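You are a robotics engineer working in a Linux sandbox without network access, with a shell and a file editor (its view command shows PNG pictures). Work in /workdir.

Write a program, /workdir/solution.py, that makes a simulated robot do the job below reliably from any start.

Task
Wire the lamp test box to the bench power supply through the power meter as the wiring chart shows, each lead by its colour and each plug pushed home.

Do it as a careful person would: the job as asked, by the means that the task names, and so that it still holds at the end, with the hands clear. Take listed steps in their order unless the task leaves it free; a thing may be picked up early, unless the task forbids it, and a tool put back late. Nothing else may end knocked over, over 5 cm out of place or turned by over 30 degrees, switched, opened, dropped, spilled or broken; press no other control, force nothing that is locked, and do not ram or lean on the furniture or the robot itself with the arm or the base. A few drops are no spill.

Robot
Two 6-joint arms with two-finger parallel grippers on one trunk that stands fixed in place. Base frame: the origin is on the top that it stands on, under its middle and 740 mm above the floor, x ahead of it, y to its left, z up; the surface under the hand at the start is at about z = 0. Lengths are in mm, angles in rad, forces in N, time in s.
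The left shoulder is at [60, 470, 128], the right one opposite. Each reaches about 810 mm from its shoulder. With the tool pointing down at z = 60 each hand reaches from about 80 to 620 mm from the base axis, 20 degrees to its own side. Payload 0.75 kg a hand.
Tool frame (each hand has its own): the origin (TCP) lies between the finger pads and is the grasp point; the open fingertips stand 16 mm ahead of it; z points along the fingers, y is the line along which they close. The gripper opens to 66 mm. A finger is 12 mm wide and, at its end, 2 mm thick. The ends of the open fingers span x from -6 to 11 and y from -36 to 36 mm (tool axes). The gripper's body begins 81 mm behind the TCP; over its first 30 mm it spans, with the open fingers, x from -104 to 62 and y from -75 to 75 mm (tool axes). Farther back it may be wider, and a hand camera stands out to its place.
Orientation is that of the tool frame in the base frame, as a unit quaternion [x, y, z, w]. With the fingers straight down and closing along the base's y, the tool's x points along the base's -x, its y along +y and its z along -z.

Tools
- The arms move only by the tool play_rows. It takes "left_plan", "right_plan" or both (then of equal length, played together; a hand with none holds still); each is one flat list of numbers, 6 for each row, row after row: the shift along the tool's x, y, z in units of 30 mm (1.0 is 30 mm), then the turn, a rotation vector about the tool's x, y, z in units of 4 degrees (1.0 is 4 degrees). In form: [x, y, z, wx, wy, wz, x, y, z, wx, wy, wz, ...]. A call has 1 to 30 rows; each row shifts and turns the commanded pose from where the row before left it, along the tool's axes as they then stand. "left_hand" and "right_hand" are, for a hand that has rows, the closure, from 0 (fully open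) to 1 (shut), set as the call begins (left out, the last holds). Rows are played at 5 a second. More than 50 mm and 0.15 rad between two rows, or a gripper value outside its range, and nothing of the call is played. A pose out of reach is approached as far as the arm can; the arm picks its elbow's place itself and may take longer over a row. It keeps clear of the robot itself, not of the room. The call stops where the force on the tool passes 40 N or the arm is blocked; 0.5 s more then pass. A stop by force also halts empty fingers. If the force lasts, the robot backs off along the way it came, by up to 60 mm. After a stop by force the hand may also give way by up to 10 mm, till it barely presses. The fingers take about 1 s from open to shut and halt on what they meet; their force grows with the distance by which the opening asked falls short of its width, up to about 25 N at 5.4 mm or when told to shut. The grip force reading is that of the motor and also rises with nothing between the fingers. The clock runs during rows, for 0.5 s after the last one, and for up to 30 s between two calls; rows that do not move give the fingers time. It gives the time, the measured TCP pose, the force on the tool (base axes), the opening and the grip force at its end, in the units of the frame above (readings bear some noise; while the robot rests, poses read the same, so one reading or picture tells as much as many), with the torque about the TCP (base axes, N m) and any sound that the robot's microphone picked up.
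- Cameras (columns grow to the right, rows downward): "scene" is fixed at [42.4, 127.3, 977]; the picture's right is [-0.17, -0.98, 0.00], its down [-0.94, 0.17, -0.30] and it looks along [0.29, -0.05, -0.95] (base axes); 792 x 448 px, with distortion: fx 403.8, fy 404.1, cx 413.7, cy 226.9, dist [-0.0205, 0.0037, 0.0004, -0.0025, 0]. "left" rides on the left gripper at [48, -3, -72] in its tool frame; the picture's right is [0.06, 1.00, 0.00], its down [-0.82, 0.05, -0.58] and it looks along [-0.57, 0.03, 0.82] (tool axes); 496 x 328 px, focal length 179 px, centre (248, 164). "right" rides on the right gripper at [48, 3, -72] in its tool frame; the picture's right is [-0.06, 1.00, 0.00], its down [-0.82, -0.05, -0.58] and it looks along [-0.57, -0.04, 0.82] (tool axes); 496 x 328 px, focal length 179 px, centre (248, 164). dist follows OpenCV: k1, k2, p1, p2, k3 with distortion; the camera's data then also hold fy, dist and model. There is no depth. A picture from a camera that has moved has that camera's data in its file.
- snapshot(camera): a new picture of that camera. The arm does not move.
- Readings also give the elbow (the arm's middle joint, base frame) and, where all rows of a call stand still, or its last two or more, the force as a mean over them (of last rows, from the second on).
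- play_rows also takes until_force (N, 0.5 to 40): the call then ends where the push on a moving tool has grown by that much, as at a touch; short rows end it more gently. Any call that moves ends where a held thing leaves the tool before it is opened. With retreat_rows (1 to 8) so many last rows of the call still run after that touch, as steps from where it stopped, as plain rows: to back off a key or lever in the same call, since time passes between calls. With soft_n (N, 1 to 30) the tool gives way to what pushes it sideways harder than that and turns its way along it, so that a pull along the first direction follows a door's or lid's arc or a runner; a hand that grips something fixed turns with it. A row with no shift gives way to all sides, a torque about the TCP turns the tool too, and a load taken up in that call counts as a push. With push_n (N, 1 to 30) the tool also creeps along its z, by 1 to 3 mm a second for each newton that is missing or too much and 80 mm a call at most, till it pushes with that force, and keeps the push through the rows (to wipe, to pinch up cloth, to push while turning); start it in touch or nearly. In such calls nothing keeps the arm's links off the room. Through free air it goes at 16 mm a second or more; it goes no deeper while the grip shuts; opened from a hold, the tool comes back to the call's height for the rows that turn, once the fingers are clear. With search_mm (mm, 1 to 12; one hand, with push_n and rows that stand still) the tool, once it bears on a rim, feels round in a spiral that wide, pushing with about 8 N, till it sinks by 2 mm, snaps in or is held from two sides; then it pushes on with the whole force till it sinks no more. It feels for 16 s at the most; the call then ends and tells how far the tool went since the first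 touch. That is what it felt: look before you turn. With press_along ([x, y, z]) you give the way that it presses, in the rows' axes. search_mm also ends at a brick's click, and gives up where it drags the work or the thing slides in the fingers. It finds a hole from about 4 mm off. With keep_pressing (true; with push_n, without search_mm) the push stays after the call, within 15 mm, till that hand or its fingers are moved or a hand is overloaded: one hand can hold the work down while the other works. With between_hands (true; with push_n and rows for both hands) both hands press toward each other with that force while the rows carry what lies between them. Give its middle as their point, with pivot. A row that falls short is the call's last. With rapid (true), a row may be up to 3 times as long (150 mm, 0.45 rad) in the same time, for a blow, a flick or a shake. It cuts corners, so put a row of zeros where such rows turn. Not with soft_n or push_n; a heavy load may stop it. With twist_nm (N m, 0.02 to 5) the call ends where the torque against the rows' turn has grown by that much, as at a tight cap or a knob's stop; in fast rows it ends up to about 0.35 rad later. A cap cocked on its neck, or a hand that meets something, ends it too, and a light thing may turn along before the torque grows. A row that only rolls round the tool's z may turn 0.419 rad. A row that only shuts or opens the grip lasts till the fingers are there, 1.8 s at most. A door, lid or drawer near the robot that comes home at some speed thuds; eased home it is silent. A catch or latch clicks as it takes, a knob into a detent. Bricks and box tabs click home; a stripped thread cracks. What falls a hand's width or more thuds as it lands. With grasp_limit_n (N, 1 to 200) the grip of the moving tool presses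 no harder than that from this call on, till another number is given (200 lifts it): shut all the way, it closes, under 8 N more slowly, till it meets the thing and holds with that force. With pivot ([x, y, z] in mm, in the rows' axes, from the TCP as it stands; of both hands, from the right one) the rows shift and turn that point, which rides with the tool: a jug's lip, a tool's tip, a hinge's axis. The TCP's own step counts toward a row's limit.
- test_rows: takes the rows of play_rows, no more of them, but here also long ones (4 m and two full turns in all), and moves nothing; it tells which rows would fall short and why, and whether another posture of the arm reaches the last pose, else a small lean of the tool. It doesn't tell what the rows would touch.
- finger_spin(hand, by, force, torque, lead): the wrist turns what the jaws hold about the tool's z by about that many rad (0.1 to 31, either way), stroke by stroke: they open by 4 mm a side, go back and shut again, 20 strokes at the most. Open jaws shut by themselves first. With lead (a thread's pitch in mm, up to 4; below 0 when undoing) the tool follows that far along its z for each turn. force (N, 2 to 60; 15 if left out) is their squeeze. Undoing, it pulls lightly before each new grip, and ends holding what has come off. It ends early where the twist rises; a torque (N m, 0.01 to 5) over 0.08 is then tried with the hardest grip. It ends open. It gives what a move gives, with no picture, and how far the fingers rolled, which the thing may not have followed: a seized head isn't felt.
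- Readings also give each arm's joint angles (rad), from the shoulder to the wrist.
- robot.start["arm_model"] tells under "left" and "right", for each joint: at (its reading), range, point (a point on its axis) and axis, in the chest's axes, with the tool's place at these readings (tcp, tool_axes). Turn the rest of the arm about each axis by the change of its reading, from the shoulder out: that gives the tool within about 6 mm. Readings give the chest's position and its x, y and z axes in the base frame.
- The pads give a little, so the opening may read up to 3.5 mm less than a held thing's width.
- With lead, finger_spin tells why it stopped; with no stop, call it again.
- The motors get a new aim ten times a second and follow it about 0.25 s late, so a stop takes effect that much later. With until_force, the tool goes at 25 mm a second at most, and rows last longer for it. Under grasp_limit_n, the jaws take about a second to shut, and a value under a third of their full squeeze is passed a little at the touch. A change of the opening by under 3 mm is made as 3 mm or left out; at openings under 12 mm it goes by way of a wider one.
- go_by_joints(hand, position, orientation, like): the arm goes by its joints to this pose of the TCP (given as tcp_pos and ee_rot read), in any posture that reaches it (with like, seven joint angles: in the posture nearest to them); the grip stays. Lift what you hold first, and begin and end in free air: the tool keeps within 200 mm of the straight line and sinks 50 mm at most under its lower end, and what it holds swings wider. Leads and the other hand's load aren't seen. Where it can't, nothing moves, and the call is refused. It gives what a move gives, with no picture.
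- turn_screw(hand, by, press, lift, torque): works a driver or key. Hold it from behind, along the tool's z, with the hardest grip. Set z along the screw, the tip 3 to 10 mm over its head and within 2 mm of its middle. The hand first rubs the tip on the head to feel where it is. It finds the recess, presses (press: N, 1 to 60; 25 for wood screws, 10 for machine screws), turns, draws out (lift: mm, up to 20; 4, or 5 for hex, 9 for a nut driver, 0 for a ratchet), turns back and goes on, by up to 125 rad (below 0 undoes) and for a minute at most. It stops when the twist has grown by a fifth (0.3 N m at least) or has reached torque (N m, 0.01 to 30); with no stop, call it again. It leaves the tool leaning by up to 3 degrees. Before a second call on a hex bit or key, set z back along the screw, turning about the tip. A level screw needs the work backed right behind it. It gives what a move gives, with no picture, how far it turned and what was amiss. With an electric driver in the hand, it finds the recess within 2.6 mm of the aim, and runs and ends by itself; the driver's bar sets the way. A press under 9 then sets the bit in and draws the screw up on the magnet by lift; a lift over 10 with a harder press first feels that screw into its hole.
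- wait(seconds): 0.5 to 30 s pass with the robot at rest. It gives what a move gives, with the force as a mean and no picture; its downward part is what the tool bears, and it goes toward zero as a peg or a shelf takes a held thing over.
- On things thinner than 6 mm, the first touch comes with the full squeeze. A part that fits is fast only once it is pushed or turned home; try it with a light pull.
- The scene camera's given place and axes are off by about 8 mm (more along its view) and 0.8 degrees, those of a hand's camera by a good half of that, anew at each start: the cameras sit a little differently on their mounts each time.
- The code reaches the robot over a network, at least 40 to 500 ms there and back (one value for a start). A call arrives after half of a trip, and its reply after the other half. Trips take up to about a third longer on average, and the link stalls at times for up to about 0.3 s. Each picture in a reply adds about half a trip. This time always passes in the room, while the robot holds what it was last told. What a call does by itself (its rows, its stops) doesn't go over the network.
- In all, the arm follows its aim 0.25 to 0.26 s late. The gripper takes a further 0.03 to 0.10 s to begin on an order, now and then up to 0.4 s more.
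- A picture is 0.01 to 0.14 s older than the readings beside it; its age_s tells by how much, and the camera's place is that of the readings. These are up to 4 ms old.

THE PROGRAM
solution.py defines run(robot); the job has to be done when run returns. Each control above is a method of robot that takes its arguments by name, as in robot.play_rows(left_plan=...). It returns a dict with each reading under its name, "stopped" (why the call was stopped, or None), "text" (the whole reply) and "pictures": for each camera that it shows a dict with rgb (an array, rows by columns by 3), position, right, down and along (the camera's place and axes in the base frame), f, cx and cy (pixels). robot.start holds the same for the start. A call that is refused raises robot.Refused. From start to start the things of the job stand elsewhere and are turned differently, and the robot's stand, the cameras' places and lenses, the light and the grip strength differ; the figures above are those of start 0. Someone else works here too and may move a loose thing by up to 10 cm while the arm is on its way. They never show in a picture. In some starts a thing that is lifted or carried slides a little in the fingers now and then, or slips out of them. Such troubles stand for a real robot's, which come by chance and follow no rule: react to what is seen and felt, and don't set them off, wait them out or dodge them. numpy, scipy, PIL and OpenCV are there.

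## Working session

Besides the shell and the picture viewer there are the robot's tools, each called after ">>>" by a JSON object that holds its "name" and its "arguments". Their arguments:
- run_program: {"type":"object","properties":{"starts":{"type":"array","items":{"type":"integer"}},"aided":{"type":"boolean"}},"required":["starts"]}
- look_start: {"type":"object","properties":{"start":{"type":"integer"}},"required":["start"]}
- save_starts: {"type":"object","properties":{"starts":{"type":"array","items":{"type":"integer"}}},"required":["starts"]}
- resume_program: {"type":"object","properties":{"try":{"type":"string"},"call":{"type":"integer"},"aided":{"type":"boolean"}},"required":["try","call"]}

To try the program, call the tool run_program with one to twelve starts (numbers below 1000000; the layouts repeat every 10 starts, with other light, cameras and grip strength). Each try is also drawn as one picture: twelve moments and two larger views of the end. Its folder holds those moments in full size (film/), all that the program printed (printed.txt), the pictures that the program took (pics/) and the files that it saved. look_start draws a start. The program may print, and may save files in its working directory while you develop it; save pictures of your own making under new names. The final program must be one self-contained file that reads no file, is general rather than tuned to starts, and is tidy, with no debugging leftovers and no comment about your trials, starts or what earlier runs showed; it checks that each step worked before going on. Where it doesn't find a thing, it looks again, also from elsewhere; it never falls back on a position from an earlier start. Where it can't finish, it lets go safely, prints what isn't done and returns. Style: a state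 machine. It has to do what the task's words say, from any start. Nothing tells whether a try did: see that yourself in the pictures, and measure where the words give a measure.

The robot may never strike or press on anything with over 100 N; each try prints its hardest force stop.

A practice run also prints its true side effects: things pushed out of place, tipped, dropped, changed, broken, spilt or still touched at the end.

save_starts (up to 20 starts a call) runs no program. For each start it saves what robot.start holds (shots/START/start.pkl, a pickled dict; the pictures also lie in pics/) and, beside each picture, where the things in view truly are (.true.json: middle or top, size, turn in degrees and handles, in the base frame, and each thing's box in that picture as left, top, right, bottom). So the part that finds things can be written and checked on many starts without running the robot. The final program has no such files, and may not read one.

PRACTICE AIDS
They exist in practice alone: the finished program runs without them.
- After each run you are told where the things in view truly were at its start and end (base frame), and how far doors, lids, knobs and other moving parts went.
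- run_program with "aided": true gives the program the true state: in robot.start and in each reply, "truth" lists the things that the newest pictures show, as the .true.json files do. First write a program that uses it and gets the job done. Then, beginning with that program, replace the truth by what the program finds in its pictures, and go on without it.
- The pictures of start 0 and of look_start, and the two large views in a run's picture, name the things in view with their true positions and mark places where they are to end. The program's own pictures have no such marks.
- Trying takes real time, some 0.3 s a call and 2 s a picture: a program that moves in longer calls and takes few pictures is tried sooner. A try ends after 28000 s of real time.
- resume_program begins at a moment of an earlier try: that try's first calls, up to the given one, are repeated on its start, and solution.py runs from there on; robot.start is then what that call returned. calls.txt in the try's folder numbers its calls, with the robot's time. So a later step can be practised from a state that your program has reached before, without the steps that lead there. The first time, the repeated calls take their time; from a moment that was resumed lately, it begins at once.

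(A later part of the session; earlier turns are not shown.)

```bash
cd /workdir && sed -n 431,842p src/f_job.py
```

```text
            plug, (left, right) = seen, finger_places(view, seen)
            pose = self.grasp_stance(plug, move.tilt, move.lean) + np.r_[np.cross(UP, plug.axis) * (left - right) / 2, 0, 0, 0]
            if body.go(arm, raised(pose, height), until_force=18, closure=1 - (left + right - 2) / 66 if height > 10 else None) or \
                    body.settle(arm, raised(pose, height), 6.0 if height > 10 else min(left, right) / 4) > 7:
                raise Trouble('something lies in the way of the fingers')
            log('fingers', left, right)  #D
        self.move, self.landing = replace(move, plug=plug), pose
        hanging = {home.colour for home in body.seated().values()}
        self.hooked = any(cable_share(view, plug, range(8, 56 if colour in hanging else 30), (-9, -7, 7, 9), colour) > 0.03
                          for colour in COLOURS if colour != self.colour)
        return self.take_hold

    def take_hold(self):
        """Set the fingertips on the bench and shut them."""
        body, move = self.body, self.move
        arm, plug, pose = move.arm, move.plug, self.landing
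        body.go(arm, raised(pose, 6 * abs(np.sin(move.lean)) - 1.5), step=2.5, free=False)
        body.relax(arm, 1)
        if arm.opening > 18:
            body.grip(arm, SNUG)
        body.lean_on(arm, arm.joints_for(raised(pose, -2.0)), -2 * UP, pose[:3], 2)
        off = (arm.tool()[0] - pose[:3]) @ rot_z(pose[3])
        log('touch err', off.round(1))  #D
        if abs(off[1]) > 6.5 or off[2] > 6.5:
            raise Trouble('a finger has landed on something')
        if body.grip(arm, SHUT):
            body.grip(arm, SHUT)
        position, axes = arm.tool()
        frame = tool_axes(0, move.tilt)
        middle = (axes.T @ (plug.middle - position)) @ frame.T
        log('in hand', middle.round(1), 'w', arm.opening)  #D
        middle = [middle[0], 0, (middle[2] + (plug.middle - pose[:3]) @ tool_axes(*pose[3:]) @ frame[2]) / 2]
        if not 8.5 < arm.opening < 13:
            raise Trouble(f'the fingers did not close on the {self.colour} plug alone')
        self.grip = Grip(self.colour, middle @ frame, move.tilt)
        self.bench.loose[self.colour] = [other for other in self.bench.loose[self.colour] if np.linalg.norm(other.middle - plug.middle) > 20]
        return self.lift

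    def lift(self):
        """Lift the plug, first drawing its pin out from under any cable, and see how it lies in the fingers."""
        body, move = self.body, self.move
        arm, pose = move.arm, self.grasp_stance(move.plug, move.tilt, move.lean)
        if self.hooked:
            backed = pose + np.r_[8 * UP - 32 * move.plug.axis, 0, 0, 0]
            dipped = backed + [0, 0, 55, 0, -20 * DEG, 0]
            if all(arm.room(via) > 0 and body.gap(arm, arm.joints_for(via)) > 2 for via in (backed, dipped)):
                log('NOTE backs out')  #D
                body.go(arm, backed, step=8)
                body.go(arm, dipped, step=10)
        if arm.tool()[0][2] < 50:
            body.go(arm, raised(pose, 55), step=8)
        self.check_grip(body.look(arm), np.array([1.5, 0.5, 0.6, 8, 1.5]))
        return self.lay_down if move.berth else self.carry

    def check_grip(self, view, spread, hidden=None):
        """Measure how the plug lies in the fingers, allowing for more if it has slid."""
        arm = self.move.arm
        if arm.opening < 8.5:
            raise Trouble(f'the {self.colour} plug has slipped from the fingers')
        fits = [fit_grip(view, self.grip, spread, hidden)]
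        if fits[0][1] < 3:
            fits.append(fit_grip(view, self.grip, spread * [3, 1, 4, 2, 1], hidden))
        self.grip = max(fits, key=lambda fit: fit[1])[0]
        log('grip', show_grip(self.grip), [round(fit[1], 1) for fit in fits])  #D
        note(view, self.grip.plug(*arm.tool()))  #D

    def lay_down(self):
        """Lay the plug on its berth; if it has none, on a free place near where it lay."""
        body, move = self.body, self.move
        arm, self.laying = move.arm, True
        berths = itertools.chain([move.berth] if move.berth else [], (berths[0] for berths in self.free_berths([move.plug])))
        for berth in berths:
            pose = self.laying_stance(arm, self.grip, berth)
            if pose is not None and body.route(arm, raised(pose, 45), 22.0, self.grip):
                break
        else:
            raise Trouble('there is no place to lay the plug down')
        log('lay', berth.middle, round(heading_of(berth.axis) / DEG))  #D
        body.travel(arm, raised(pose, 45), self.grip)
        body.go(arm, raised(pose, 1), step=8, free=False)
        body.relax(arm, 1)
        body.grip(arm, NARROW)
        self.grip, self.laying, self.berthed = None, False, berth
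        body.go(arm, raised(pose, 60))
        self.bench.loose[self.colour].insert(0, berth)
        return self.find_plugs if self.berths else self.next_lead

    # Plugging it in

    def carry(self):
        body, arm, (name, index) = self.body, self.move.arm, self.move.terminal
        self.socket, self.misses, self.barred = self.boxes[name].socket(index), 0, []
        self.lean = self.plugging(arm, (name, index), self.grip)[1]
        log('lean', round(self.lean / DEG))  #D
        body.travel(arm, raised(self.socket_stance(36), 35), self.grip)
        body.go(arm, self.socket_stance(32), step=7)
        self.doubt = 9.0 * np.eye(3)
        self.sight_socket(wide=True)
        return self.hold_lamp if name == 'lamp' else self.line_up

    def socket_stance(self, gap):
        """The pose that holds the pin's tip this far in front of the socket. The last stretch slopes
        like the camera's line of sight, so that a wrong guess of the panel's distance does no harm."""
        heading = self.boxes[self.move.terminal[0]].heading
        above = np.interp(gap, (-9, -2, 5), (0, -0.6, 1.5))
        return self.grip.stance_for(self.socket - gap * level(heading) + above * UP, heading, self.lean)

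    def tip_error(self):
        """The gap between the pin's tip and the panel, and how far the tip is off the socket's axis."""
        heading = self.boxes[self.move.terminal[0]].heading
        error = (self.socket - self.grip.plug(*self.move.arm.tool()).tip) @ rot_z(heading)
        return error[0], np.linalg.norm(error[1:])

    def sight_socket(self, wide=False):
        """Take a picture, and from it the plug's place in the fingers and the socket's place."""
        arm, (name, index) = self.move.arm, self.move.terminal
        box, collar = self.boxes[name], BOX_SOCKETS[name][index][1]
        inward = level(box.heading)
        view = self.body.look(arm)
        if wide:
            steps = np.arange(-16, 16.1, 1.0)
            grid = self.socket + steps[:, None, None] * np.cross(UP, inward) + steps[:, None] * UP
            scores = np.nan_to_num(collar_score(view, grid, box.heading, collar))
            scores = cv2.GaussianBlur(scores.astype(np.float32), (0, 0), 1)
            log('wide', round(float(scores.max()), 2), (grid[np.unravel_index(scores.argmax(), scores.shape)] - self.socket).round())  #D
            if scores.max() < 0.5:
                raise Trouble(f'the socket of the {name} is not where it was seen')
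            self.socket = grid[np.unravel_index(scores.argmax(), scores.shape)]

        def on_panel(pixels):
            rays = view.rays(pixels)
            return view.position + rays * ((self.socket - view.position) @ inward / np.maximum(rays @ inward, 1e-3))[:, None]

        def on_collar(pixels):
            return np.linalg.norm(on_panel(pixels) - self.socket, axis=1) < COLLAR_RADIUS + 1.5

        if self.tip_error()[0] > 18 or arm.opening < 8.5:
            self.check_grip(view, np.array([1.2, 0.3, 0.4, 6, 1.0]), on_collar)
        centre, quality = fit_collar(view, self.socket, box.heading, covered_by(view, self.grip.plug(*arm.tool())))
        sight = unit(centre - view.position)
        noise = 0.06 * np.eye(3) + 4.0 * np.outer(sight, sight)
        self.doubt = self.doubt + 0.25 * np.eye(3)
        log('collar', ((centre - self.socket) @ rot_z(box.heading)).round(1), 'q', round(quality, 1))  #D
        if quality > 2.2 and np.linalg.norm(centre - self.socket) < 12:
            gain = self.doubt @ np.linalg.inv(self.doubt + noise)
            self.socket, self.doubt = self.socket + gain @ (centre - self.socket), self.doubt - gain @ self.doubt
        log('   tip error', ((self.socket - self.grip.plug(*arm.tool()).tip) @ rot_z(box.heading)).round(1))  #D
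        note(view, self.grip.plug(*arm.tool()), (self.socket, box.heading))  #D
        truth_gap(self)  #D

    def holds(self):
        """Poses of the free hand with its fingertips on the lamp box's top, beside the lens, the best first.
        The nearer they are to the line of the push, the less the box can turn about them."""
        body, lamp, worker = self.body, self.boxes['lamp'], self.move.arm
        arm, line = body.other(worker), BOX_SOCKETS['lamp'][self.move.terminal[1]][0]
        busy = np.vstack([worker.balls(worker.joints_for(self.socket_stance(gap)), 24) for gap in (32, 8, -17)])
        aimed = np.vstack([worker.balls(aim, 11) for aim in self.push_aims()])
        others = [box for box in self.boxes.values() if box is not lamp]
        choices = []
        for inward, left in itertools.product((20, 34, 120), range(line, 46, 12)):
            spot = lamp.point(inward, left, LAMP_TOP)
            for angles in itertools.product(range(-105, -14, 15), (15, 25, 35, 43, 50, 57), (-30, -15, 0, 15)):
                angles = np.array(angles) * DEG
                pose = stance(spot - tool_axes(*angles) @ FINGERTIP, *angles)
                room = min(arm.room(pose), arm.room(raised(pose, 25)))
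                if room > 0.03 and all(np.abs(angles - barred).max() > 20 * DEG for barred in self.barred):
                    balls = np.vstack([arm.balls(arm.joints_for(raised(pose, up)), 0)[10:] for up in (0, 25)])
                    gap = min(ball_gap(balls, busy), *[(box_distance(balls[:, :3], box) - balls[:, 3]).min() + 12 for box in others])
                    if gap > 12:
                        joints = arm.joints_for(pose)
                        overlap = -ball_gap(arm.balls(joints + arm.bracing(joints, self.holding_force(), spot), 0), aimed)
                        cost = (left - line) + max(30 - gap, 0) + 0.6 * max(overlap - 8, 0)
                        choices.append((cost + 150 * max(0.2 - room, 0) + 10 * (angles[1] + abs(angles[2])), pose, spot))
        return [choice[1:] for choice in sorted(choices, key=lambda choice: choice[0])]

    def holding_force(self):
        return -HOLD_FORCE * (UP + 0.3 * level(self.boxes['lamp'].heading))

    def push_aims(self):
        """Where the plugging arm will be aimed as the pin goes in."""
        arm, inward = self.move.arm, level(self.boxes[self.move.terminal[0]].heading)
        steps = [(arm.joints_for(self.socket_stance(gap)), force) for gap, force in ((0, 0), (-10, 8), (-17, 14), (-17, 19))]
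        return [joints + arm.lag + arm.bracing(joints, force * inward, self.socket) for joints, force in steps]

    def hold_lamp(self):
        """Press the light lamp box onto the bench with the free hand's fingertips."""
        body, arm = self.body, self.body.other(self.move.arm)
        for pose, spot in self.holds()[:20]:
            if body.route(arm, raised(pose, 25), 36.0):
                break
        else:
            raise Trouble('the free hand cannot reach the lamp box')
        log('hold', (pose / [1, 1, 1, DEG, DEG, DEG]).round())  #D
        body.travel(arm, raised(pose, 25), closure=SHUT)
        body.go(arm, raised(pose, 8))
        body.settle(arm, raised(pose, 8), 2.5)
        self.hold = raised(pose, -3), spot
        self.press_lamp()
        if not body.can_play(self.move.arm, self.push_aims()):
            return self.shift_hold
        return self.push_home if self.tip_error()[0] < 0 else self.line_up

    def shift_hold(self):
        """The holding hand stands in the other's way: lift it, to set it down elsewhere."""
        log('NOTE hold barred')  #D
        self.barred.append(self.hold[0][3:])
        self.body.relax(self.move.arm)
        self.let_lamp_go()
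        if self.tip_error()[0] > 0:
            self.body.go(self.move.arm, self.socket_stance(32), step=6.0)
        return self.hold_lamp

    def press_lamp(self):
        body, arm, (pose, spot) = self.body, self.body.left, self.hold
        body.go(arm, pose, step=3.0, free=False)
        body.lean_on(arm, arm.joints_for(pose), self.holding_force(), spot, 6, still=2)
        log('holding', (arm.tool()[0] - pose[:3]).round(1), arm.force)  #D

    def let_lamp_go(self):
        body, arm = self.body, self.body.left
        if self.hold:
            self.hold = None
            body.relax(arm)
            body.rise(arm, 35)
            body.park(arm)

    def line_up(self):
        """Bring the tip to the socket in ever shorter steps, all forward, so that no joint turns back."""
        body, arm = self.body, self.move.arm
        for gap in (20, 11, 6, 3):
            body.go(arm, self.socket_stance(gap), step=4.0)
            self.sight_socket()
        return self.shift_hold if self.hold and not body.can_play(arm, self.push_aims()) else self.enter

    def enter(self):
        """Slip the pin in as far as it goes freely. If it stops on the panel, that tells where the panel is."""
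        body, arm = self.body, self.move.arm
        inward = level(self.boxes[self.move.terminal[0]].heading)
        self.snaps = body.heard('snap')
        body.follow(arm, [arm.joints_for(self.socket_stance(gap)) for gap in (0.5, -2, -4.5)], free=False)
        first = self.tip_error()[0]  #D
        body.lean_on(arm, arm.joints_for(self.socket_stance(-10)), 8 * inward, self.socket + 10 * inward, 5, still=2)
        if -6.5 < self.tip_error()[0] < -2.5:
            log('NOTE wiggles', round(self.tip_error()[0], 1))  #D
            self.rock(12, 9, 2.0)
        gap = self.tip_error()[0]
        log('entered', f'{first:.1f}>{gap:.1f}', round(self.tip_error()[1], 1))  #D
        if gap < -6.5:
            return self.push_home
        sight = self.socket - arm.camera(arm.joints)[0]
        self.socket = self.socket - np.clip(gap, -2.5, 4) * sight / (sight @ inward)
        return self.back_off

    def back_off(self):
        """Draw the pin back, to aim anew."""
        self.misses += 1
        if self.misses > 2:
            raise Trouble(f'the {self.colour} plug does not go in')
        if not self.draw_back():
            raise Trouble(f'the {self.colour} plug sticks half way')
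        self.sight_socket(wide=True)
        return self.line_up

    def draw_back(self):
        """Take the pin out of the socket, unless the socket holds it: the box would come along."""
        body, arm = self.body, self.move.arm
        gap, inward = self.tip_error()[0], level(self.boxes[self.move.terminal[0]].heading)
        body.relax(arm)
        if gap < -HELD_DEPTH:
            return False
        if gap < -5:
            body.go(arm, self.socket_stance(gap + 16), step=4.0, free=False, still=2)
            log('drawn', round(arm.force @ inward, 1), round(self.tip_error()[0] - gap, 1))  #D
            if arm.force @ inward > 10.5:
                body.relax(arm)
                return False
        body.go(arm, self.socket_stance(32), step=6.0)
        return True

    def rock(self, depth, force, degrees):
        """Push along the socket's axis, and rock the plug so that it cannot wedge. Gives why the robot stopped."""
        arm, inward = self.move.arm, level(self.boxes[self.move.terminal[0]].heading)
        pose, aims = self.socket_stance(-depth), []
        for row in range(20):
            angle = degrees * DEG * min(1, row / 4, (19 - row) / 3)
            joints = arm.joints_for(turned_about(pose, self.socket + (depth - 6) * inward, angle * np.cos(0.75 * row), angle * np.sin(0.75 * row)))
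            aims.append(joints + arm.lag + arm.bracing(joints, min(1, (row + 2) / 4) * force * inward, self.socket + depth * inward))
        return self.body.play(arm, aims, still=0)

    def push_home(self):
        """Push till the plug snaps home. A box that gives way is followed till it stands."""
        body, arm, (name, index) = self.body, self.move.arm, self.move.terminal
        box, pushes, given = self.boxes[name], list(PUSHES), 0.0
        while pushes and given < 110 and arm.opening > 8.5:
            force = PUSH_FORCE + pushes[0][0] + 2 * min(self.setbacks[self.colour], 4)
            stopped = self.rock(PIN_LENGTH, force, pushes[0][1])
            inward, left, _ = (self.grip.plug(*arm.tool()).tip - self.socket) @ rot_z(box.heading)
            log('pushed', round(force), np.round([inward, left], 1), 'snap' * (body.heard('snap') > self.snaps))  #D
            snapped = body.heard('snap') > self.snaps
            if inward > PIN_LENGTH + 5:
                shift = inward - (PIN_LENGTH + 2 if snapped else 14)
                self.socket = self.socket + rot_z(box.heading) @ [shift, left, 0]
                box.heading -= 0.45 * DEG * left
                box.foot, given = box.foot + self.socket - box.socket(index), given + shift
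            elif inward > PIN_LENGTH and len(pushes) < len(PUSHES):
                pushes.clear()  # the plug has slid back in the fingers, which now bear on the panel
            else:
                pushes.pop(0)
            if snapped:
                box.filled[index] = self.colour
                box.ajar.discard(index)
                return self.release
            if stopped and self.hold:
                if 'reach' in stopped:
                    return self.shift_hold
                self.press_lamp()
        if self.tip_error()[0] < -HELD_DEPTH or index in box.ajar:
            raise Trouble(f'the {self.colour} plug does not go home')
        return self.back_off

    def release(self):
        body, arm = self.body, self.move.arm
        body.relax(arm)
        self.grip = None
        body.grip(arm, 0.7)
        pose = arm.pose()
        pose[:3] -= 40 * arm.tool()[1][:, 2]
        body.go(arm, pose, step=8)
        self.let_lamp_go()
        return self.next_lead

    # Setbacks and the end

    def recover(self):
        """Back away from what went wrong. A plug that is still in the hand is laid down, or left in the socket that holds it."""
        body, move = self.body, self.move
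        self.berths = []
        if move:
            arm = move.arm
            self.failed.append(move)
            if self.grip and 8 < arm.opening < 14 and not self.laying:
                self.laying = True
                if self.socket is not None and self.tip_error()[0] < 25:
                    box, index = self.boxes[move.terminal[0]], move.terminal[1]
                    if index in box.ajar or not self.draw_back():
                        box.filled[index], self.laying = self.colour, False
                        box.ajar.add(index)
                        return self.release
                body.relax(arm)
                self.let_lamp_go()
                return self.lay_down
            body.relax(arm)
            self.grip, self.laying = None, False
            body.grip(arm, NARROW)
            self.let_lamp_go()
        for arm in (body.left, body.right):
            body.rise(arm, 90 - arm.tool()[0][2])
        return self.next_lead

    def retake(self):
        """Take a plug that stands in its socket but is not home."""
        body, arm, (name, index) = self.body, self.move.arm, self.move.terminal
        box, self.grip = self.boxes[name], None
        nose, plug = self.find_box(box, arm).get(index, (None, None))
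        if index not in box.ajar:
            return self.next_lead
        if plug is None:
            raise Trouble(f'the {self.colour} plug does not show in its socket')
        grip, inward = Grip.usual(self.colour), level(box.heading)
        self.lean = self.plugging(arm, (name, index), grip)[1]
        pose = grip.stance_for(nose + PIN_LENGTH * inward - UP, box.heading, self.lean)
        log('NOTE retake', round((box.socket(index) - nose) @ inward, 1))  #D
        back = np.r_[tool_axes(*pose[3:])[:, 2], 0, 0, 0]
        body.travel(arm, pose - 45 * back, closure=NARROW)
        body.go(arm, pose - 20 * back, step=6.0)
        if body.go(arm, pose, step=5.0, until_force=18) or body.settle(arm, pose, 2.0) > 5:
            raise Trouble('something is in the way of the fingers')
        body.grip(arm, SHUT)
        if not 8.5 < arm.opening < 13:
            raise Trouble(f'the fingers did not close on the {self.colour} plug alone')
        position, axes = arm.tool()
        self.grip = replace(grip, middle=(nose - PLUG_FRONT * inward - position) @ axes * [1, 0, 1])
        self.socket, self.snaps, self.barred = box.socket(index), body.heard('snap'), []
        return self.hold_lamp if name == 'lamp' else self.push_home

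    def check_work(self):
        """See that every plug still stands in its socket. After a pop, one that stands out is not home."""
        body, wanted = self.body, len(self.open_terminals())
        popped, self.pops = body.heard('pop') > self.pops, body.heard('pop')
        standing_out = {}
        for box in self.boxes.values():
            if box.filled:
                for index, (place, plug) in self.find_box(box, body.right if box.name == 'lamp' else body.left).items():
                    if plug and index not in box.ajar:
                        standing_out[box.name, index] = (box.socket(index) - place) @ level(box.heading)
        log('standing out', np.round(list(standing_out.values()), 1), len(body.seated()))  #D
        terminal = max(standing_out, key=standing_out.get, default=None)
        if popped and len(self.open_terminals()) == wanted and terminal and standing_out[terminal] > 2:
            self.boxes[terminal[0]].ajar.add(terminal[1])
        left = self.open_terminals() + self.ajar_terminals()
        return self.next_lead if any(self.setbacks[self.wiring[terminal]] < SETBACKS_PER_LEAD for terminal in left) else self.clear_hands

    def clear_hands(self):
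        for arm in (self.body.left, self.body.right):
            self.body.park(arm)
        return None


def run(robot):
    robot = Counted(robot)  #D
    return dev_run(robot)  #D
    Job(robot).run()
```

```bash
cd /workdir && grep -n -E "^(==|move|TROUBLE|found|plug |bother|awkward|lay|NOTE|pushed|entered|standing|grip|in hand|touch|fingers|drawn)|heard|stopped" runs/029_start39/log.txt | awk -F: '{ $1=""; print }' | cut -c1-200 | sed -n '/ 39[0-9] /,$p' | grep -v "^ == " | head -120
```

```text
 bother {'black'  (0.0,)}
 found black [(array([299., 202.]), -21, 0.73, {'black'  0.38})]
 found black [(array([299., 201.]), -19, 0.74, {'black'  0.39})]
 found black [(array([299., 201.]), -19, 0.74, {'black'  0.39})]
 found black [(array([299., 201.]), -19, 0.74, {'black'  0.39})]
 found black [(array([299., 201.]), -19, 0.74, {'black'  0.39})]
 found black [(array([299., 201.]), -19, 0.74, {'black'  0.39})]
 found black [(array([153., 501.]), 95, 0.72, {}), (array([299., 201.]), -19, 0.74, {'black'  0.39})]
 move black left ('meter', 1) [299. 201.   6.] tilt 24 lean 0 cost 1.5
 plug [299.4 202.2   6. ] -19.6 0.66 clutter 0.24
 fingers 12.5 7.0
 plug [299.  201.8   6. ] -19.4 0.59 clutter 0.17
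 TROUBLE pick the black plug is not where it was seen
 bother {'black'  (-2.3,)}
 found black []
 found black []
 found black []
 found black []
 found black []
 found black []
 found black []
 found black []
 found black []
 found black [(array([299., 201.]), -19, 0.74, {'black'  0.38})]
 found black [(array([299., 201.]), -19, 0.74, {'black'  0.38})]
 found black [(array([299., 201.]), -19, 0.74, {'black'  0.38})]
 found black [(array([299., 201.]), -19, 0.74, {'black'  0.38})]
 found black [(array([299., 201.]), -19, 0.74, {'black'  0.38})]
 found black [(array([299., 201.]), -19, 0.74, {'black'  0.38})]
 found black [(array([299., 201.]), -19, 0.74, {'black'  0.38})]
 found black [(array([299., 201.]), -19, 0.74, {'black'  0.38})]
 found black [(array([299., 201.]), -19, 0.74, {'black'  0.38})]
 found black [(array([299., 201.]), -19, 0.74, {'black'  0.38})]
 found black [(array([299., 201.]), -19, 0.74, {'black'  0.38})]
 found black [(array([299., 201.]), -19, 0.74, {'black'  0.38})]
 found black [(array([299., 201.]), -19, 0.74, {'black'  0.38})]
 move black left ('supply', 1) [299. 201.   6.] tilt 24 lean 0 cost 3.0
 plug [299.3 201.7   6. ] -19.9 0.66 clutter 0.22
 fingers 12.5 7.0
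 plug [298.7 201.3   6. ] -19.8 0.6 clutter 0.2
 TROUBLE pick the black plug is not where it was seen
 bother {'black'  (-3.0,)}
 found black [(array([299., 202.]), -21, 0.73, {'black'  0.38})]
 found black [(array([299., 201.]), -19, 0.73, {'black'  0.38})]
 found black [(array([299., 201.]), -19, 0.73, {'black'  0.38})]
 found black [(array([299., 203.]), -25, 0.73, {'black'  0.49})]
 found black [(array([299., 203.]), -25, 0.73, {'black'  0.49})]
 found black [(array([299., 203.]), -25, 0.73, {'black'  0.49})]
 found black [(array([154., 501.]), 96, 0.75, {}), (array([299., 203.]), -25, 0.73, {'black'  0.49})]
 awkward ('left', 0, 8.6)
 move black left shift [299. 203.   6.] tilt 12 lean 0 cost 0.8
 plug [299.4 202.    6. ] -19.3 0.72 clutter 0.33
 fingers 12.5 7.0
 plug [298.9 201.9   6. ] -20.5 0.72 clutter 0.15
       . 491 l [296.  203.4  28.4] lead [ -1  43  13   1 -22   4] F [-0.2  1.4  4.3] w 17.0 stopped in row 2 (left hand)  the force on the tool changed by as much as was asked; the commanded pose now 
 TROUBLE pick something lies in the way of the fingers
 bother {'black'  (-2.3,)}
 found black []
 found black []
 found black []
 found black []
 found black []
 found black []
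 found black []
 found black []
 found black []
 found black [(array([299., 199.]), -19, 0.73, {'black'  0.4})]
 found black [(array([299., 199.]), -19, 0.73, {'black'  0.4})]
 found black [(array([299., 199.]), -19, 0.73, {'black'  0.4})]
 found black [(array([299., 199.]), -19, 0.73, {'black'  0.4})]
 found black [(array([299., 199.]), -19, 0.73, {'black'  0.4})]
 found black [(array([299., 199.]), -19, 0.73, {'black'  0.4})]
 found black [(array([299., 199.]), -19, 0.73, {'black'  0.4})]
 found black [(array([299., 199.]), -19, 0.73, {'black'  0.4}), (array([384., -85.]), 51, 0.74, {'yellow'  0.38, 'blue'  0.04})]
 awkward ('left', 0, 6.0)
 TROUBLE choose_shift a black plug cannot be reached
 bother {'black'  (-3.4,)}
 found black []
 found black [(array([298., 200.]), -25, 0.73, {'black'  0.48})]
 found black [(array([298., 200.]), -25, 0.73, {'black'  0.48})]
 found black [(array([299., 199.]), -19, 0.73, {'black'  0.4})]
 found black [(array([299., 199.]), -19, 0.73, {'black'  0.4})]
 found black [(array([299., 199.]), -19, 0.73, {'black'  0.4})]
 found black [(array([299., 199.]), -19, 0.73, {'black'  0.4})]
 found black [(array([299., 199.]), -19, 0.73, {'black'  0.4})]
 found black [(array([299., 199.]), -19, 0.73, {'black'  0.4})]
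 found black [(array([299., 199.]), -19, 0.73, {'black'  0.4})]
 found black [(array([299., 199.]), -19, 0.73, {'black'  0.4})]
 found black [(array([299., 199.]), -19, 0.73, {'black'  0.4})]
 found black [(array([299., 199.]), -19, 0.73, {'black'  0.4})]
 found black [(array([299., 199.]), -19, 0.73, {'black'  0.4})]
 found black [(array([299., 199.]), -19, 0.73, {'black'  0.4})]
 found black [(array([299., 199.]), -19, 0.73, {'black'  0.4})]
 found black [(array([299., 199.]), -19, 0.73, {'black'  0.4})]
 found black [(array([299., 199.]), -19, 0.73, {'black'  0.4})]
 found black [(array([299., 199.]), -19, 0.73, {'black'  0.4})]
 found black [(array([299., 199.]), -19, 0.73, {'black'  0.4})]
 found black [(array([299., 199.]), -19, 0.73, {'black'  0.4})]
 found black [(array([299., 199.]), -19, 0.73, {'black'  0.4})]
 awkward ('left', 0, 9.0)
 move black left shift [299. 199.   6.] tilt 36 lean 0 cost 0.8
 plug [300.  198.8   6. ] -20.6 0.5 clutter 0.2
 TROUBLE pick the black plug is not where it was seen
 bother {'black'  (-3.0,)}
 found black [(array([300., 199.]), -22, 0.73, {'black'  0.39})]
 found black [(array([299., 199.]), -19, 0.73, {'black'  0.41})]
 found black [(array([299., 199.]), -19, 0.73, {'black'  0.41})]
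 found black [(array([299., 200.]), -25, 0.75, {'black'  0.49})]
 found black [(array([299., 200.]), -25, 0.75, {'black'  0.49})]
 found black [(array([299., 200.]), -25, 0.75, {'black'  0.49})]
 found black [(array([299., 200.]), -25, 0.75, {'black'  0.49})]
 found black [(array([299., 200.]), -25, 0.75, {'black'  0.49})]
 found black [(array([299., 200.]), -25, 0.75, {'black'  0.49})]
 found black [(array([299., 200.]), -25, 0.75, {'black'  0.49})]
 found black [(array([299., 200.]), -25, 0.75, {'black'  0.49})]
 found black [(array([299., 200.]), -25, 0.75, {'black'  0.49})]
 found black [(array([299., 200.]), -25, 0.75, {'black'  0.49})]
 found black [(array([299., 200.]), -25, 0.75, {'black'  0.49})]
 found black [(array([299., 200.]), -25, 0.75, {'black'  0.49})]
 found black [(array([299., 200.]), -25, 0.75, {'black'  0.49})]
```

View /workdir/runs/029_start39/film.png

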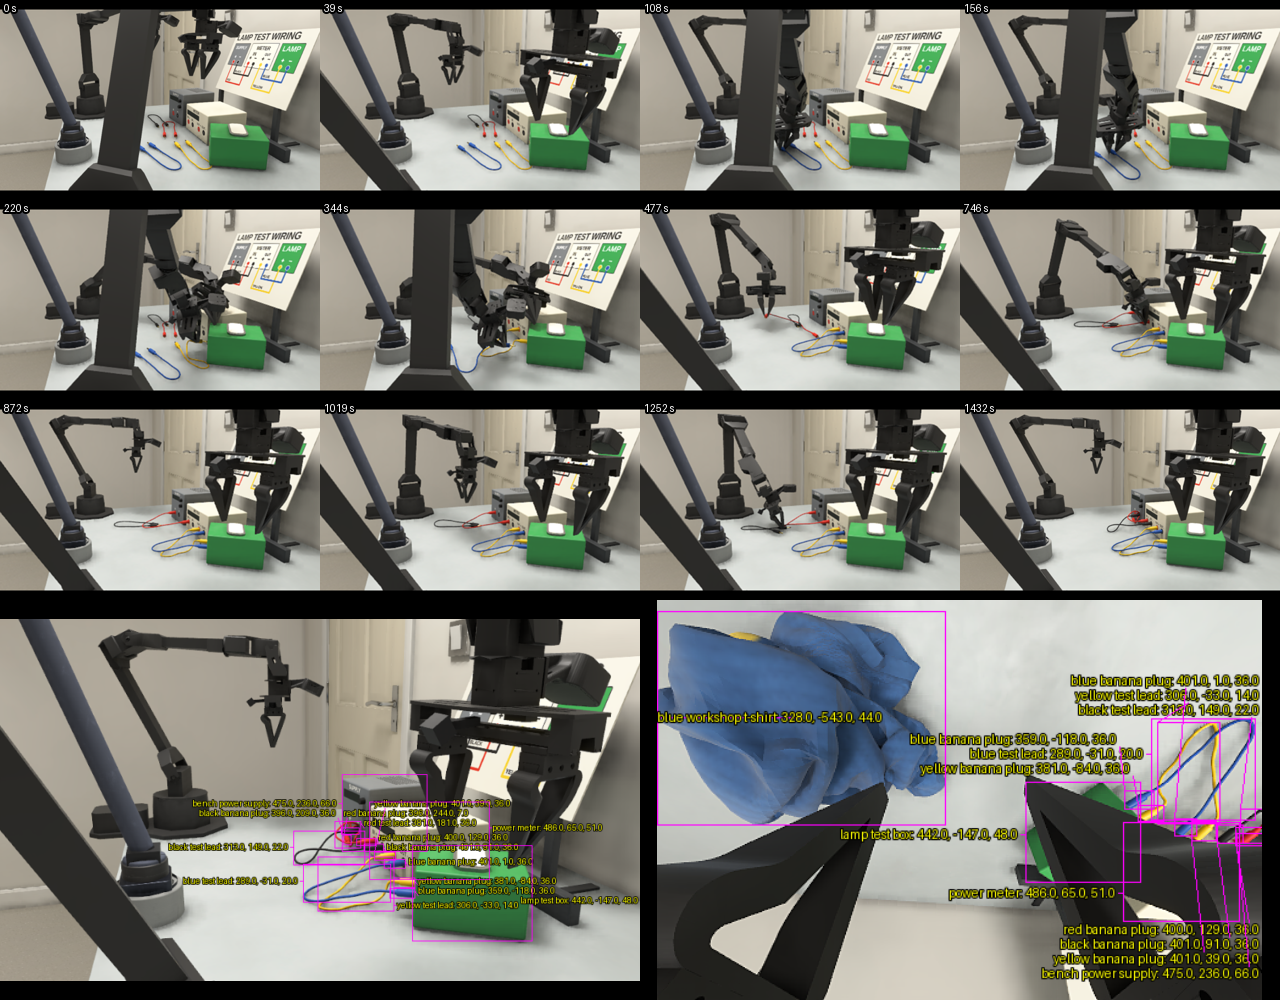

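```bash
cd /workdir && python sm.py 029_start39 | cut -c1-170; grep -n -E "^(bother|lay|move|found black)" runs/029_start39/log.txt | cut -c1-200 | sed -n 1,32p; cat nm.py; ls runs/029_start39 | head -20; ls runs/029_start39/pics | wc -l
```

```text
##### 029_start39
@43 v020 blue R shift [195 -9] lean 0 lay [176 -50 6] 105
@62 v024 blue R shift [234 -8] lean 0 lay [219 -39 6] 105
@81 v028 yellow R lamp0 [353 -17] lean -20 E-10 P15
@125 v038 yellow R meter2 [312 -21] lean -4 E-13 P15
@158 v048 blue R lamp1 [220 -41] lean 0 E-10 P15
@200 v058 blue R meter3 [166 19] lean 0 E-12 P15
@236 v069 red L shift [301 84] lean 0 lay [176 184 6] -105
@269 v079 red L shift [333 69] lean 4 lay [219 173 6] -105
@290 v084 red L shift [185 189] lean 0 lay [128 184 6] -105
@309 v088 red L shift [172 131] lean 0 lay [171 173 6] -105
@328 v092 red L supply0 [169 171] lean 0 E-11 P15
@361 v102 red L meter0 [140 194] lean 0 E-11 P15
@406 v118 black L meter1 [299 201] lean 0 T:v121 pick black not where it seen
@461 v143 black L supply1 [299 201] lean 0 T:v146 pick black not where it seen
@485 v153 black L shift [299 203] tilt 12 lean 0 {491:2 : force on tool changed by as much as} T:v155 pick something lies in way of fingers T:v172 choose_shift a black ca
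@588 v194 black L shift [299 199] tilt 36 lean 0 T:v195 pick black not where it seen
@642 v217 black L shift [299 200] tilt 0 lean 8 lay [210 145 6] -30
@663 v221 black L supply1 [245 187] lean 0 backs out {677:heard: pop} E-10 P25 T:v234 choose_shift a red cannot be reached T:v235 choose_shift a red cannot be reached T:v
@722 v242 black L meter1 [251 100] lean 0 E-12 P23
67:bother {'red': (2.2, 'black'), 'black': (-1.3, 'red'), 'yellow': (-1.3, 'blue'), 'blue': (0.0, 'yellow')}
82:move blue right shift [195.  -9.   6.] tilt 24 lean 0 cost 0.0
111:lay [176.74963182 -50.72500203   6.        ] 105
126:move blue right shift [234.  -8.   6.] tilt 24 lean 0 cost 0.0
155:lay [219.25036818 -39.33696405   6.        ] 105
165:bother {'red': (3.0, 'black'), 'black': (-1.2, 'red'), 'yellow': (-3.3,), 'blue': (0.0, 'yellow')}
172:move yellow right ('lamp', 0) [353. -17.   6.] tilt 24 lean -20 cost 2.8
276:bother {'red': (3.1, 'black'), 'black': (-1.2, 'red'), 'yellow': (-3.1,), 'blue': (-1.0, 'yellow')}
283:move yellow right ('meter', 2) [312. -21.   6.] tilt 24 lean -4 cost 2.6
368:bother {'red': (2.8, 'black'), 'black': (-1.3, 'red'), 'blue': (-2.0,)}
375:move blue right ('lamp', 1) [220. -41.   6.] tilt 24 lean 0 cost 0.0
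475:bother {'red': (2.8, 'black'), 'black': (-1.2, 'red'), 'blue': (-1.7,)}
482:move blue right ('meter', 3) [166.  19.   6.] tilt 24 lean 0 cost 0.0
567:bother {'red': (2.8, 'black'), 'black': (-1.3, 'red')}
574:found black [(array([304., 197.]), -91, 0.8, {}), (array([344., 196.]), -91, 0.79, {'red': 0.11})]
582:move red left shift [301.  84.   6.] tilt 24 lean 0 cost 0.0
611:lay [176.74963182 184.87207949   6.        ] -105
654:move red left shift [333.  69.   6.] tilt 24 lean 4 cost 0.1
683:lay [219.25036818 173.48404151   6.        ] -105
693:bother {'red': (11.6, 'black'), 'black': (-1.1, 'red')}
698:found black [(array([305., 196.]), -94, 0.81, {'red': 0.04, 'black': 0.2}), (array([324., 200.]), -106, 0.8, {'red': 0.05, 'black': 0.12})]
706:move red left shift [185. 189.   6.] tilt 24 lean 0 cost 0.0
735:lay [128.74963182 184.87207949   6.        ] -105
750:move red left shift [172. 131.   6.] tilt 24 lean 0 cost 0.0
779:lay [171.25036818 173.48404151   6.        ] -105
789:bother {'red': (-1.5,), 'black': (0.0,)}
796:move red left ('supply', 0) [169. 171.   6.] tilt 24 lean 0 cost 0.0
881:bother {'red': (-1.3,), 'black': (0.0,)}
888:move red left ('meter', 0) [140. 194.   6.] tilt 24 lean 0 cost 0.0
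973:bother {'black': (0.0,)}
978:found black [(array([299., 202.]), -21, 0.73, {'black': 0.38})]
982:found black [(array([299., 201.]), -19, 0.74, {'black': 0.39})]
import sys,cv2,glob,numpy as np
d=glob.glob(f'/workdir/runs/{sys.argv[1]}*')[0]; a,b=int(sys.argv[2]),int(sys.argv[3]); cols=int(sys.argv[4]) if len(sys.argv)>4 else 5
ims=[cv2.imread(f) for f in sorted(glob.glob(d+'/n[0-9]*.png')) if a<=int(f[-7:-4])<=b]
while len(ims)%cols: ims.append(ims[0]*0)
cv2.imwrite('/workdir/tmp/a.png',np.vstack([np.hstack(ims[i:i+cols]) for i in range(0,len(ims),cols)]))
calls.txt
film
film.png
log.txt
n021.png
n022.png
n023.png
n025.png
n026.png
n027.png
n030.png
n031.png
n032.png
n033.png
n034.png
n035.png
n036.png
n037.png
n040.png
n041.png
514
```

```bash
cd /workdir && cat src/d_scene.py
```

```text
# ------------------------------------------------------------------- putting pictures together

def sight_collar(view, box, index):
    """The pixel of an empty socket's middle; None if it doesn't show well near where it should."""
    if view.scale_at(box.socket(index)) < 0.5:
        return None
    centre, quality = fit_collar(view, box.socket(index), box.heading)
    plain = quality > 3.0 and collar_score(view, centre, box.heading, BOX_SOCKETS[box.name][index][1]) > 0.5
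    return view.project(centre) if plain else None


def socket_sightings(view, box):
    """(view, box name, socket, pixel) for each socket of a box that shows well."""
    pixels = [sight_collar(view, box, index) for index in range(len(BOX_SOCKETS[box.name]))]
    return [(view, box.name, index, pixel) for index, pixel in enumerate(pixels) if pixel is not None]


def socket_marks(view, box):
    """For each socket that shows, its place and the plug that stands in it (None: it is empty)."""
    marks = {}
    for index in range(len(BOX_SOCKETS[box.name])):
        plug = fit_seated_plug(view, box, index) if index in box.filled else None
        if plug and plug.match > 0.52 and np.linalg.norm(plug.middle - box.plug(index).middle) < 14:
            marks[index] = plug.middle + SEATED_NOSE * plug.axis, plug
        elif (pixel := sight_collar(view, box, index)) is not None:
            marks[index] = view.on_level(pixel, SOCKET_HEIGHT), None
    return marks


def fit_box(view, guess):
    """The box laid over its sockets in a picture, and their marks; None if too few show near the guess."""
    def box_at(values):
        return replace(guess, foot=guess.foot + [values[0], values[1], 0], heading=guess.heading + values[2] * DEG)

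    def offset(box, index):
        place, plug = marks[index]
        return ((place - box.socket(index)) @ rot_z(box.heading))[:2] * [0.2 if plug and index in box.ajar else 1, 1]

    def misfit(values):
        box = box_at(values)
        errors = [offset(box, index) / (1.5 if plug else 0.7) for index, (_, plug) in marks.items()]
        turns = [wrap(heading_of(plug.axis) - box.heading) / (2 * DEG) for _, plug in marks.values() if plug]
        return np.concatenate(errors + [turns, values / [40, 40, turning]])

    values = np.zeros(3)
    for _ in range(3):
        marks = socket_marks(view, box_at(values))
        if not marks:
            return None
        for turning in (1.0, 20.0):
            values = solve(misfit, values, np.full(3, 0.02), 8, robust=2.0)
            if np.abs(misfit(values)).max() < 2.2:
                break
    box = box_at(values)
    agreeing = sum(np.linalg.norm(offset(box, index)) < 3.5 for index in marks)
    log('fit_box', box.name, len(marks), agreeing, values.round(1), np.abs(misfit(values)).max().round(1))  #D
    enough = agreeing > len(BOX_SOCKETS[box.name]) / 2 or (agreeing > 0 and np.linalg.norm(values) < 5)
    return (box, marks) if enough else None


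def calibrate(arms, boxes, sockets, marks):
    """Fit the joints' offsets, the cameras' tilt and the boxes' places to all sightings.
    marks holds, for each plug seen more than once, its (view, pixel) pairs."""
    names = list(boxes)
    views = {sighting[0] for sighting in sockets} | {view for mark in marks for view, _ in mark}
    spread = np.tile([0.8, 0.9, 0.9, 2.2, 1.7, 1.7, 0.4, 0.4, 0.4], len(arms))
    start = [np.r_[arm.offsets, arm.mount_turn] / DEG for arm in arms]
    start += [np.r_[boxes[name].foot[:2], boxes[name].heading / DEG] for name in names]

    def misfit(values):
        for arm, part in zip(arms, values[:len(spread)].reshape(-1, 9) * DEG):
            arm.offsets, arm.mount_turn = part[:6], part[6:]
        for name, (x, y, heading) in zip(names, values[len(spread):].reshape(-1, 3)):
            boxes[name] = Box(name, np.array([x, y, 0.0]), heading * DEG)
        for view in views:
            view.place()
        errors = [view.project(boxes[name].socket(index)) - pixel for view, name, index, pixel in sockets]
        for mark in marks:
            spots = [view.on_level(pixel, PLUG_RADIUS) for view, pixel in mark]
            spot = np.average(spots, 0, [view.scale_at(spot) ** 2 for (view, _), spot in zip(mark, spots)])
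            errors += [0.7 * (view.project(spot) - pixel) for view, pixel in mark]
        return np.concatenate(errors + [0.7 * values[:len(spread)] / spread])

    values = np.concatenate(start)
    for robust in (6.0, 1.5):
        values = solve(misfit, values, np.full(len(values), 0.01), 8, robust)
    return float(np.median(np.abs(misfit(values))))


def group_plugs(found):
    """Sort (view, plug) pairs into groups that show the same plug, the nearest view first."""
    groups = []
    for view, plug in sorted(found, key=lambda pair: -pair[1].clearness):
        for group in groups:
            first = group[0][1]
            if first.colour == plug.colour and np.linalg.norm(first.middle - plug.middle) < 13:
                group.append((view, plug))
                break
        else:
            groups.append([(view, plug)])
    return groups


def chart_colours(view, meter):
    """The colour of the wire at each terminal of the chart behind the meter; None if it is not plain."""
    lefts, heights = np.arange(300, -301, -1.0), np.arange(330, 190, -1.0)[:, None]
    sheet = np.stack(np.broadcast_arrays(meter.foot[0] + 176 + heights / 3, meter.foot[1] + lefts, heights), -1)
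    shown = np.isfinite(view.at(view.share['red'], sheet))
    if shown.mean() < 0.3:
        return None
    flat = np.nan_to_num(view.at(view.balanced, sheet)) * shown[..., None]
    flat = flat / np.percentile(flat[shown], 85, axis=0).astype(np.float32)
    radius = np.hypot(*np.mgrid[-10:11, -10:11])
    disc, ring = radius < 4, np.abs(radius - 8.5) < 1
    spots = cv2.filter2D(flat.min(2), -1, ring / ring.sum() - disc / disc.sum())
    spots *= cv2.erode(shown.astype(np.uint8), np.ones((15, 15)))
    best, dots = 0.15, None
    for scale in np.arange(0.88, 1.13, 0.01):
        for slope in np.arange(-0.06, 0.061, 0.015):
            shifts = np.rint(np.outer(CHART_DOTS, [slope, scale])).astype(int)
            layers = np.array([np.roll(spots, -shift, (0, 1)) for shift in shifts])
            scores = (layers.min(0) + layers.mean(0) / 4)[12:-12, 180:-180]
            if scores.max() > best:
                best, dots = scores.max(), shifts + np.unravel_index(scores.argmax(), scores.shape) + (12, 180)
    if dots is None:
        return None
    inks = 1 - cv2.GaussianBlur(flat, (0, 0), 1.5)[dots[:, 0], dots[:, 1]]
    order = [max(CHART_INKS, key=lambda colour: unit(np.array(CHART_INKS[colour])) @ ink) for ink in inks]
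    log('chart', round(best, 2), dots[0], *order)  #D
    return order if all(order.count(colour) == 2 for colour in COLOURS) else None


def cable_share(view, plug, along, across, colour):
    """The share of some spots around a lying plug that show a lead of this colour."""
    spots = plug.points(*along)[:, None] + np.outer(across, np.cross(UP, plug.axis))
    return float((np.nan_to_num(view.at(view.share[colour], spots)) > 0.6).mean())


def clutter(view, plug):
    """How much of each lead lies where the fingers must go, or across the plug."""
    shares = {colour: cable_share(view, plug, range(-15, 8), (-14, -12, -10, 10, 12, 14), colour) for colour in COLOURS}
    for colour in set(COLOURS) - {plug.colour}:
        shares[colour] += cable_share(view, plug, range(-15, 12), (-3, 0, 3), colour)
        shares[colour] += 0.5 * min(cable_share(view, plug, range(12, 29), (across,), colour) for across in (-6, 6))
    return shares


def finger_places(view, plug):
    """How far to the left and to the right of a plug's axis a fingertip finds bare bench. Where
    something touches the plug, the fingertip is to go into the seam."""
    places = []
    for side in (1, -1):
        taken = (across for across in np.arange(8.0, 19.0) if
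                 sum(cable_share(view, plug, range(-10, 7, 2), (side * across,), colour) for colour in COLOURS) > 0.3)
        places.append((PLUG_RADIUS + next(taken, 19.0)) / 2)
    return places


class Bench:
    """Where the leads lie: their loose plugs, and a map of each colour."""

    def __init__(self, body):
        self.body = body
        self.loose = {colour: [] for colour in COLOURS}
        self.cables = {colour: np.zeros(BENCH.shape[:2], bool) for colour in COLOURS}
        self.ranges = np.full(BENCH.shape[:2], np.inf)  # from how far each point of the map was seen

    def open_ground(self):
        """The part of the map that lies in front of the boxes or beside them."""
        ground = np.ones(BENCH.shape[:2], bool)
        for box in self.body.boxes.values():
            width, depth, _ = BOX_SIZE[box.name]
            ground &= block_distance(BENCH, box, (0, -width / 2, -50), (depth + 200, width / 2, 50)) > 1
        return ground

    def shown(self, view):
        near = np.linalg.norm(BENCH - view.position, axis=-1) < min(420, 2.6 * view.position[2])
        return near & self.open_ground() & np.isfinite(view.at(view.share['red'], BENCH))

    def plugs_in(self, view, colours=COLOURS):
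        """The loose plugs in a picture."""
        shown, seated = self.shown(view), self.body.seated().values()
        plugs = [plug for colour in colours for plug in find_plugs(view, colour, shown)
                 if all(np.linalg.norm(np.cross(unit(plug.middle - view.position), home.middle - view.position)) > 11
                        for home in seated if home.colour == colour)]
        for plug in plugs:
            plug.clearness, plug.clutter = view.scale_at(plug.middle) * plug.match ** 2, clutter(view, plug)
        return plugs

    def note(self, view, plugs):
        """Bring the map and the lists of plugs up to date with a picture."""
        ranges = np.linalg.norm(BENCH - view.position, axis=-1)
        nearer = self.shown(view) & (ranges < self.ranges)
        self.ranges[nearer] = ranges[nearer]
        for colour in COLOURS:
            self.cables[colour][nearer] = view.at(view.share[colour], BENCH)[nearer] > 0.45
            still_there = [plug for plug in self.loose[colour] if not view.at(view.share[colour], plug.points(-8, 0, 8)).max() < 0.3]
            known = [(view, plug) for plug in plugs + still_there if plug.colour == colour]
            self.loose[colour] = [group[0][1] for group in group_plugs(known)]

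    def forget(self, colour):
        """Look for a lead afresh, and let new sightings of the others count for more than the old ones."""
        self.loose[colour] = []
        self.cables[colour][:] = False
        self.ranges[:] = np.inf
        for plug in itertools.chain(*self.loose.values()):
            plug.clearness /= 2

    def clearance(self, colour, points):
        """How far points lie from the other leads, the boxes and the map's rim."""
        taken = ~self.open_ground() | np.any([self.cables[other] for other in COLOURS if other != colour], 0)
        distance = BENCH_STEP * cv2.distanceTransform((~taken).astype(np.uint8), cv2.DIST_L2, 3)
        return np.nan_to_num(sample(distance, (points - BENCH[0, 0])[..., 1::-1] / BENCH_STEP))


@dataclass
class Grip:
    """A plug in the fingers: its middle in tool axes, and the tilt and swing that make it level."""
    colour: str
    middle: np.ndarray
    tilt: float
    swing: float = 0.0

    @classmethod
    def usual(cls, colour, tilt=GRIP_TILT):
        frame = tool_axes(0, tilt)
        return cls(colour, np.array([GRIP_BACK, 0, (frame @ FINGERTIP)[2] + PLUG_RADIUS]) @ frame, tilt)

    def plug(self, position, axes):
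        axis = tool_axes(0, self.tilt).T @ level(self.swing)
        return Plug(self.colour, position + axes @ self.middle, axes @ axis)

    def stance_for(self, tip, heading, lean):
        """The tool's pose that lays the plug level along a heading, its tip on a point."""
        angles = heading - self.swing * np.cos(lean), self.tilt + self.swing * np.sin(lean), lean
        return stance(tip - self.plug(np.zeros(3), tool_axes(*angles)).tip, *angles)


def fit_grip(view, grip, spread, hidden=None):
    """How the plug lies in the fingers now, from the outlines of its nose and of its boot, and their
    contrast over the misfit. It may have slid (along, across, up), pitched between the pads or swung."""
    tool = view.arm.tool(view.joints)
    frame = tool_axes(0, grip.tilt)
    pivot = grip.middle + (PAD_MIDDLE - grip.middle) @ frame[0] * frame[0]
    free = cv2.erode(view.free.astype(np.uint8), np.ones((3, 3))) > 0

    def grip_at(values):
        tilt = grip.tilt + values[3] * DEG
        middle = pivot + (frame @ (grip.middle - pivot) + values[:3]) @ tool_axes(0, tilt)
        return Grip(grip.colour, middle, tilt, grip.swing + values[4] * DEG)

    def windows_for(trials):
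        found = []
        for cones in PLUG_ENDS:
            outline = [view.project(cone_points(grip_at(values).plug(*tool), cone)) for values in trials for cone in cones]
            pixels = pixels_near(np.vstack(outline), 4, view.light.shape)
            pixels = pixels[free[pixels[:, 1], pixels[:, 0]]]
            found.append(pixels[~hidden(pixels)] if hidden else pixels)
        return [pixels for pixels in found if len(pixels) > 60]

    def misfit(values):
        plug = grip_at(values).plug(*tool)
        errors = [shading_misfit(view, plug, pixels)[0].ravel() / 0.2 for pixels in windows]
        return np.concatenate(errors + [np.tile(values / spread / 5, 25)])

    trials = [np.array([along, 0, 0, pitch, 0]) * spread for along in (0, -2, 2) for pitch in np.linspace(-2.5, 2.5, 15)]
    windows = windows_for(trials[:15:7])
    values = min(trials, key=lambda values: np.log1p((misfit(values) / 0.5) ** 2).sum())
    for _ in range(2):
        windows = windows_for([values])
        values = solve(misfit, values, np.full(5, 0.02), 8, robust=0.5)
    grip = grip_at(values)
    return grip, min((shading_misfit(view, grip.plug(*tool), pixels)[1] for pixels in windows), default=0.0)


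def shading_misfit(view, plug, pixels):
    """What is left of some pixels when the plug's shell, its pin and the ground get one shade each,
    and the contrast between shell and ground over that."""
    shell, pin = plug_silhouette(view, plug, pixels, 0.9)
    slope, ground = (pixels - pixels.mean(0)) / 10, 1 - shell - pin
    terms = np.column_stack([shell, ground, pin, shell[:, None] * slope, ground[:, None] * slope])
    shades, weighted = np.sqrt(view.balanced[pixels[:, 1], pixels[:, 0]]), terms.T
    for _ in range(2):
        colours = np.linalg.solve(weighted @ terms + np.diag([0.01] * 3 + [2.0] * 4), weighted @ shades)
        errors = terms @ colours - shades
        weighted = terms.T / (1 + (errors ** 2).sum(1) / 0.01)
    return errors, np.linalg.norm(colours[0] - colours[1]) / np.sqrt(3 * np.mean(errors ** 2))
```

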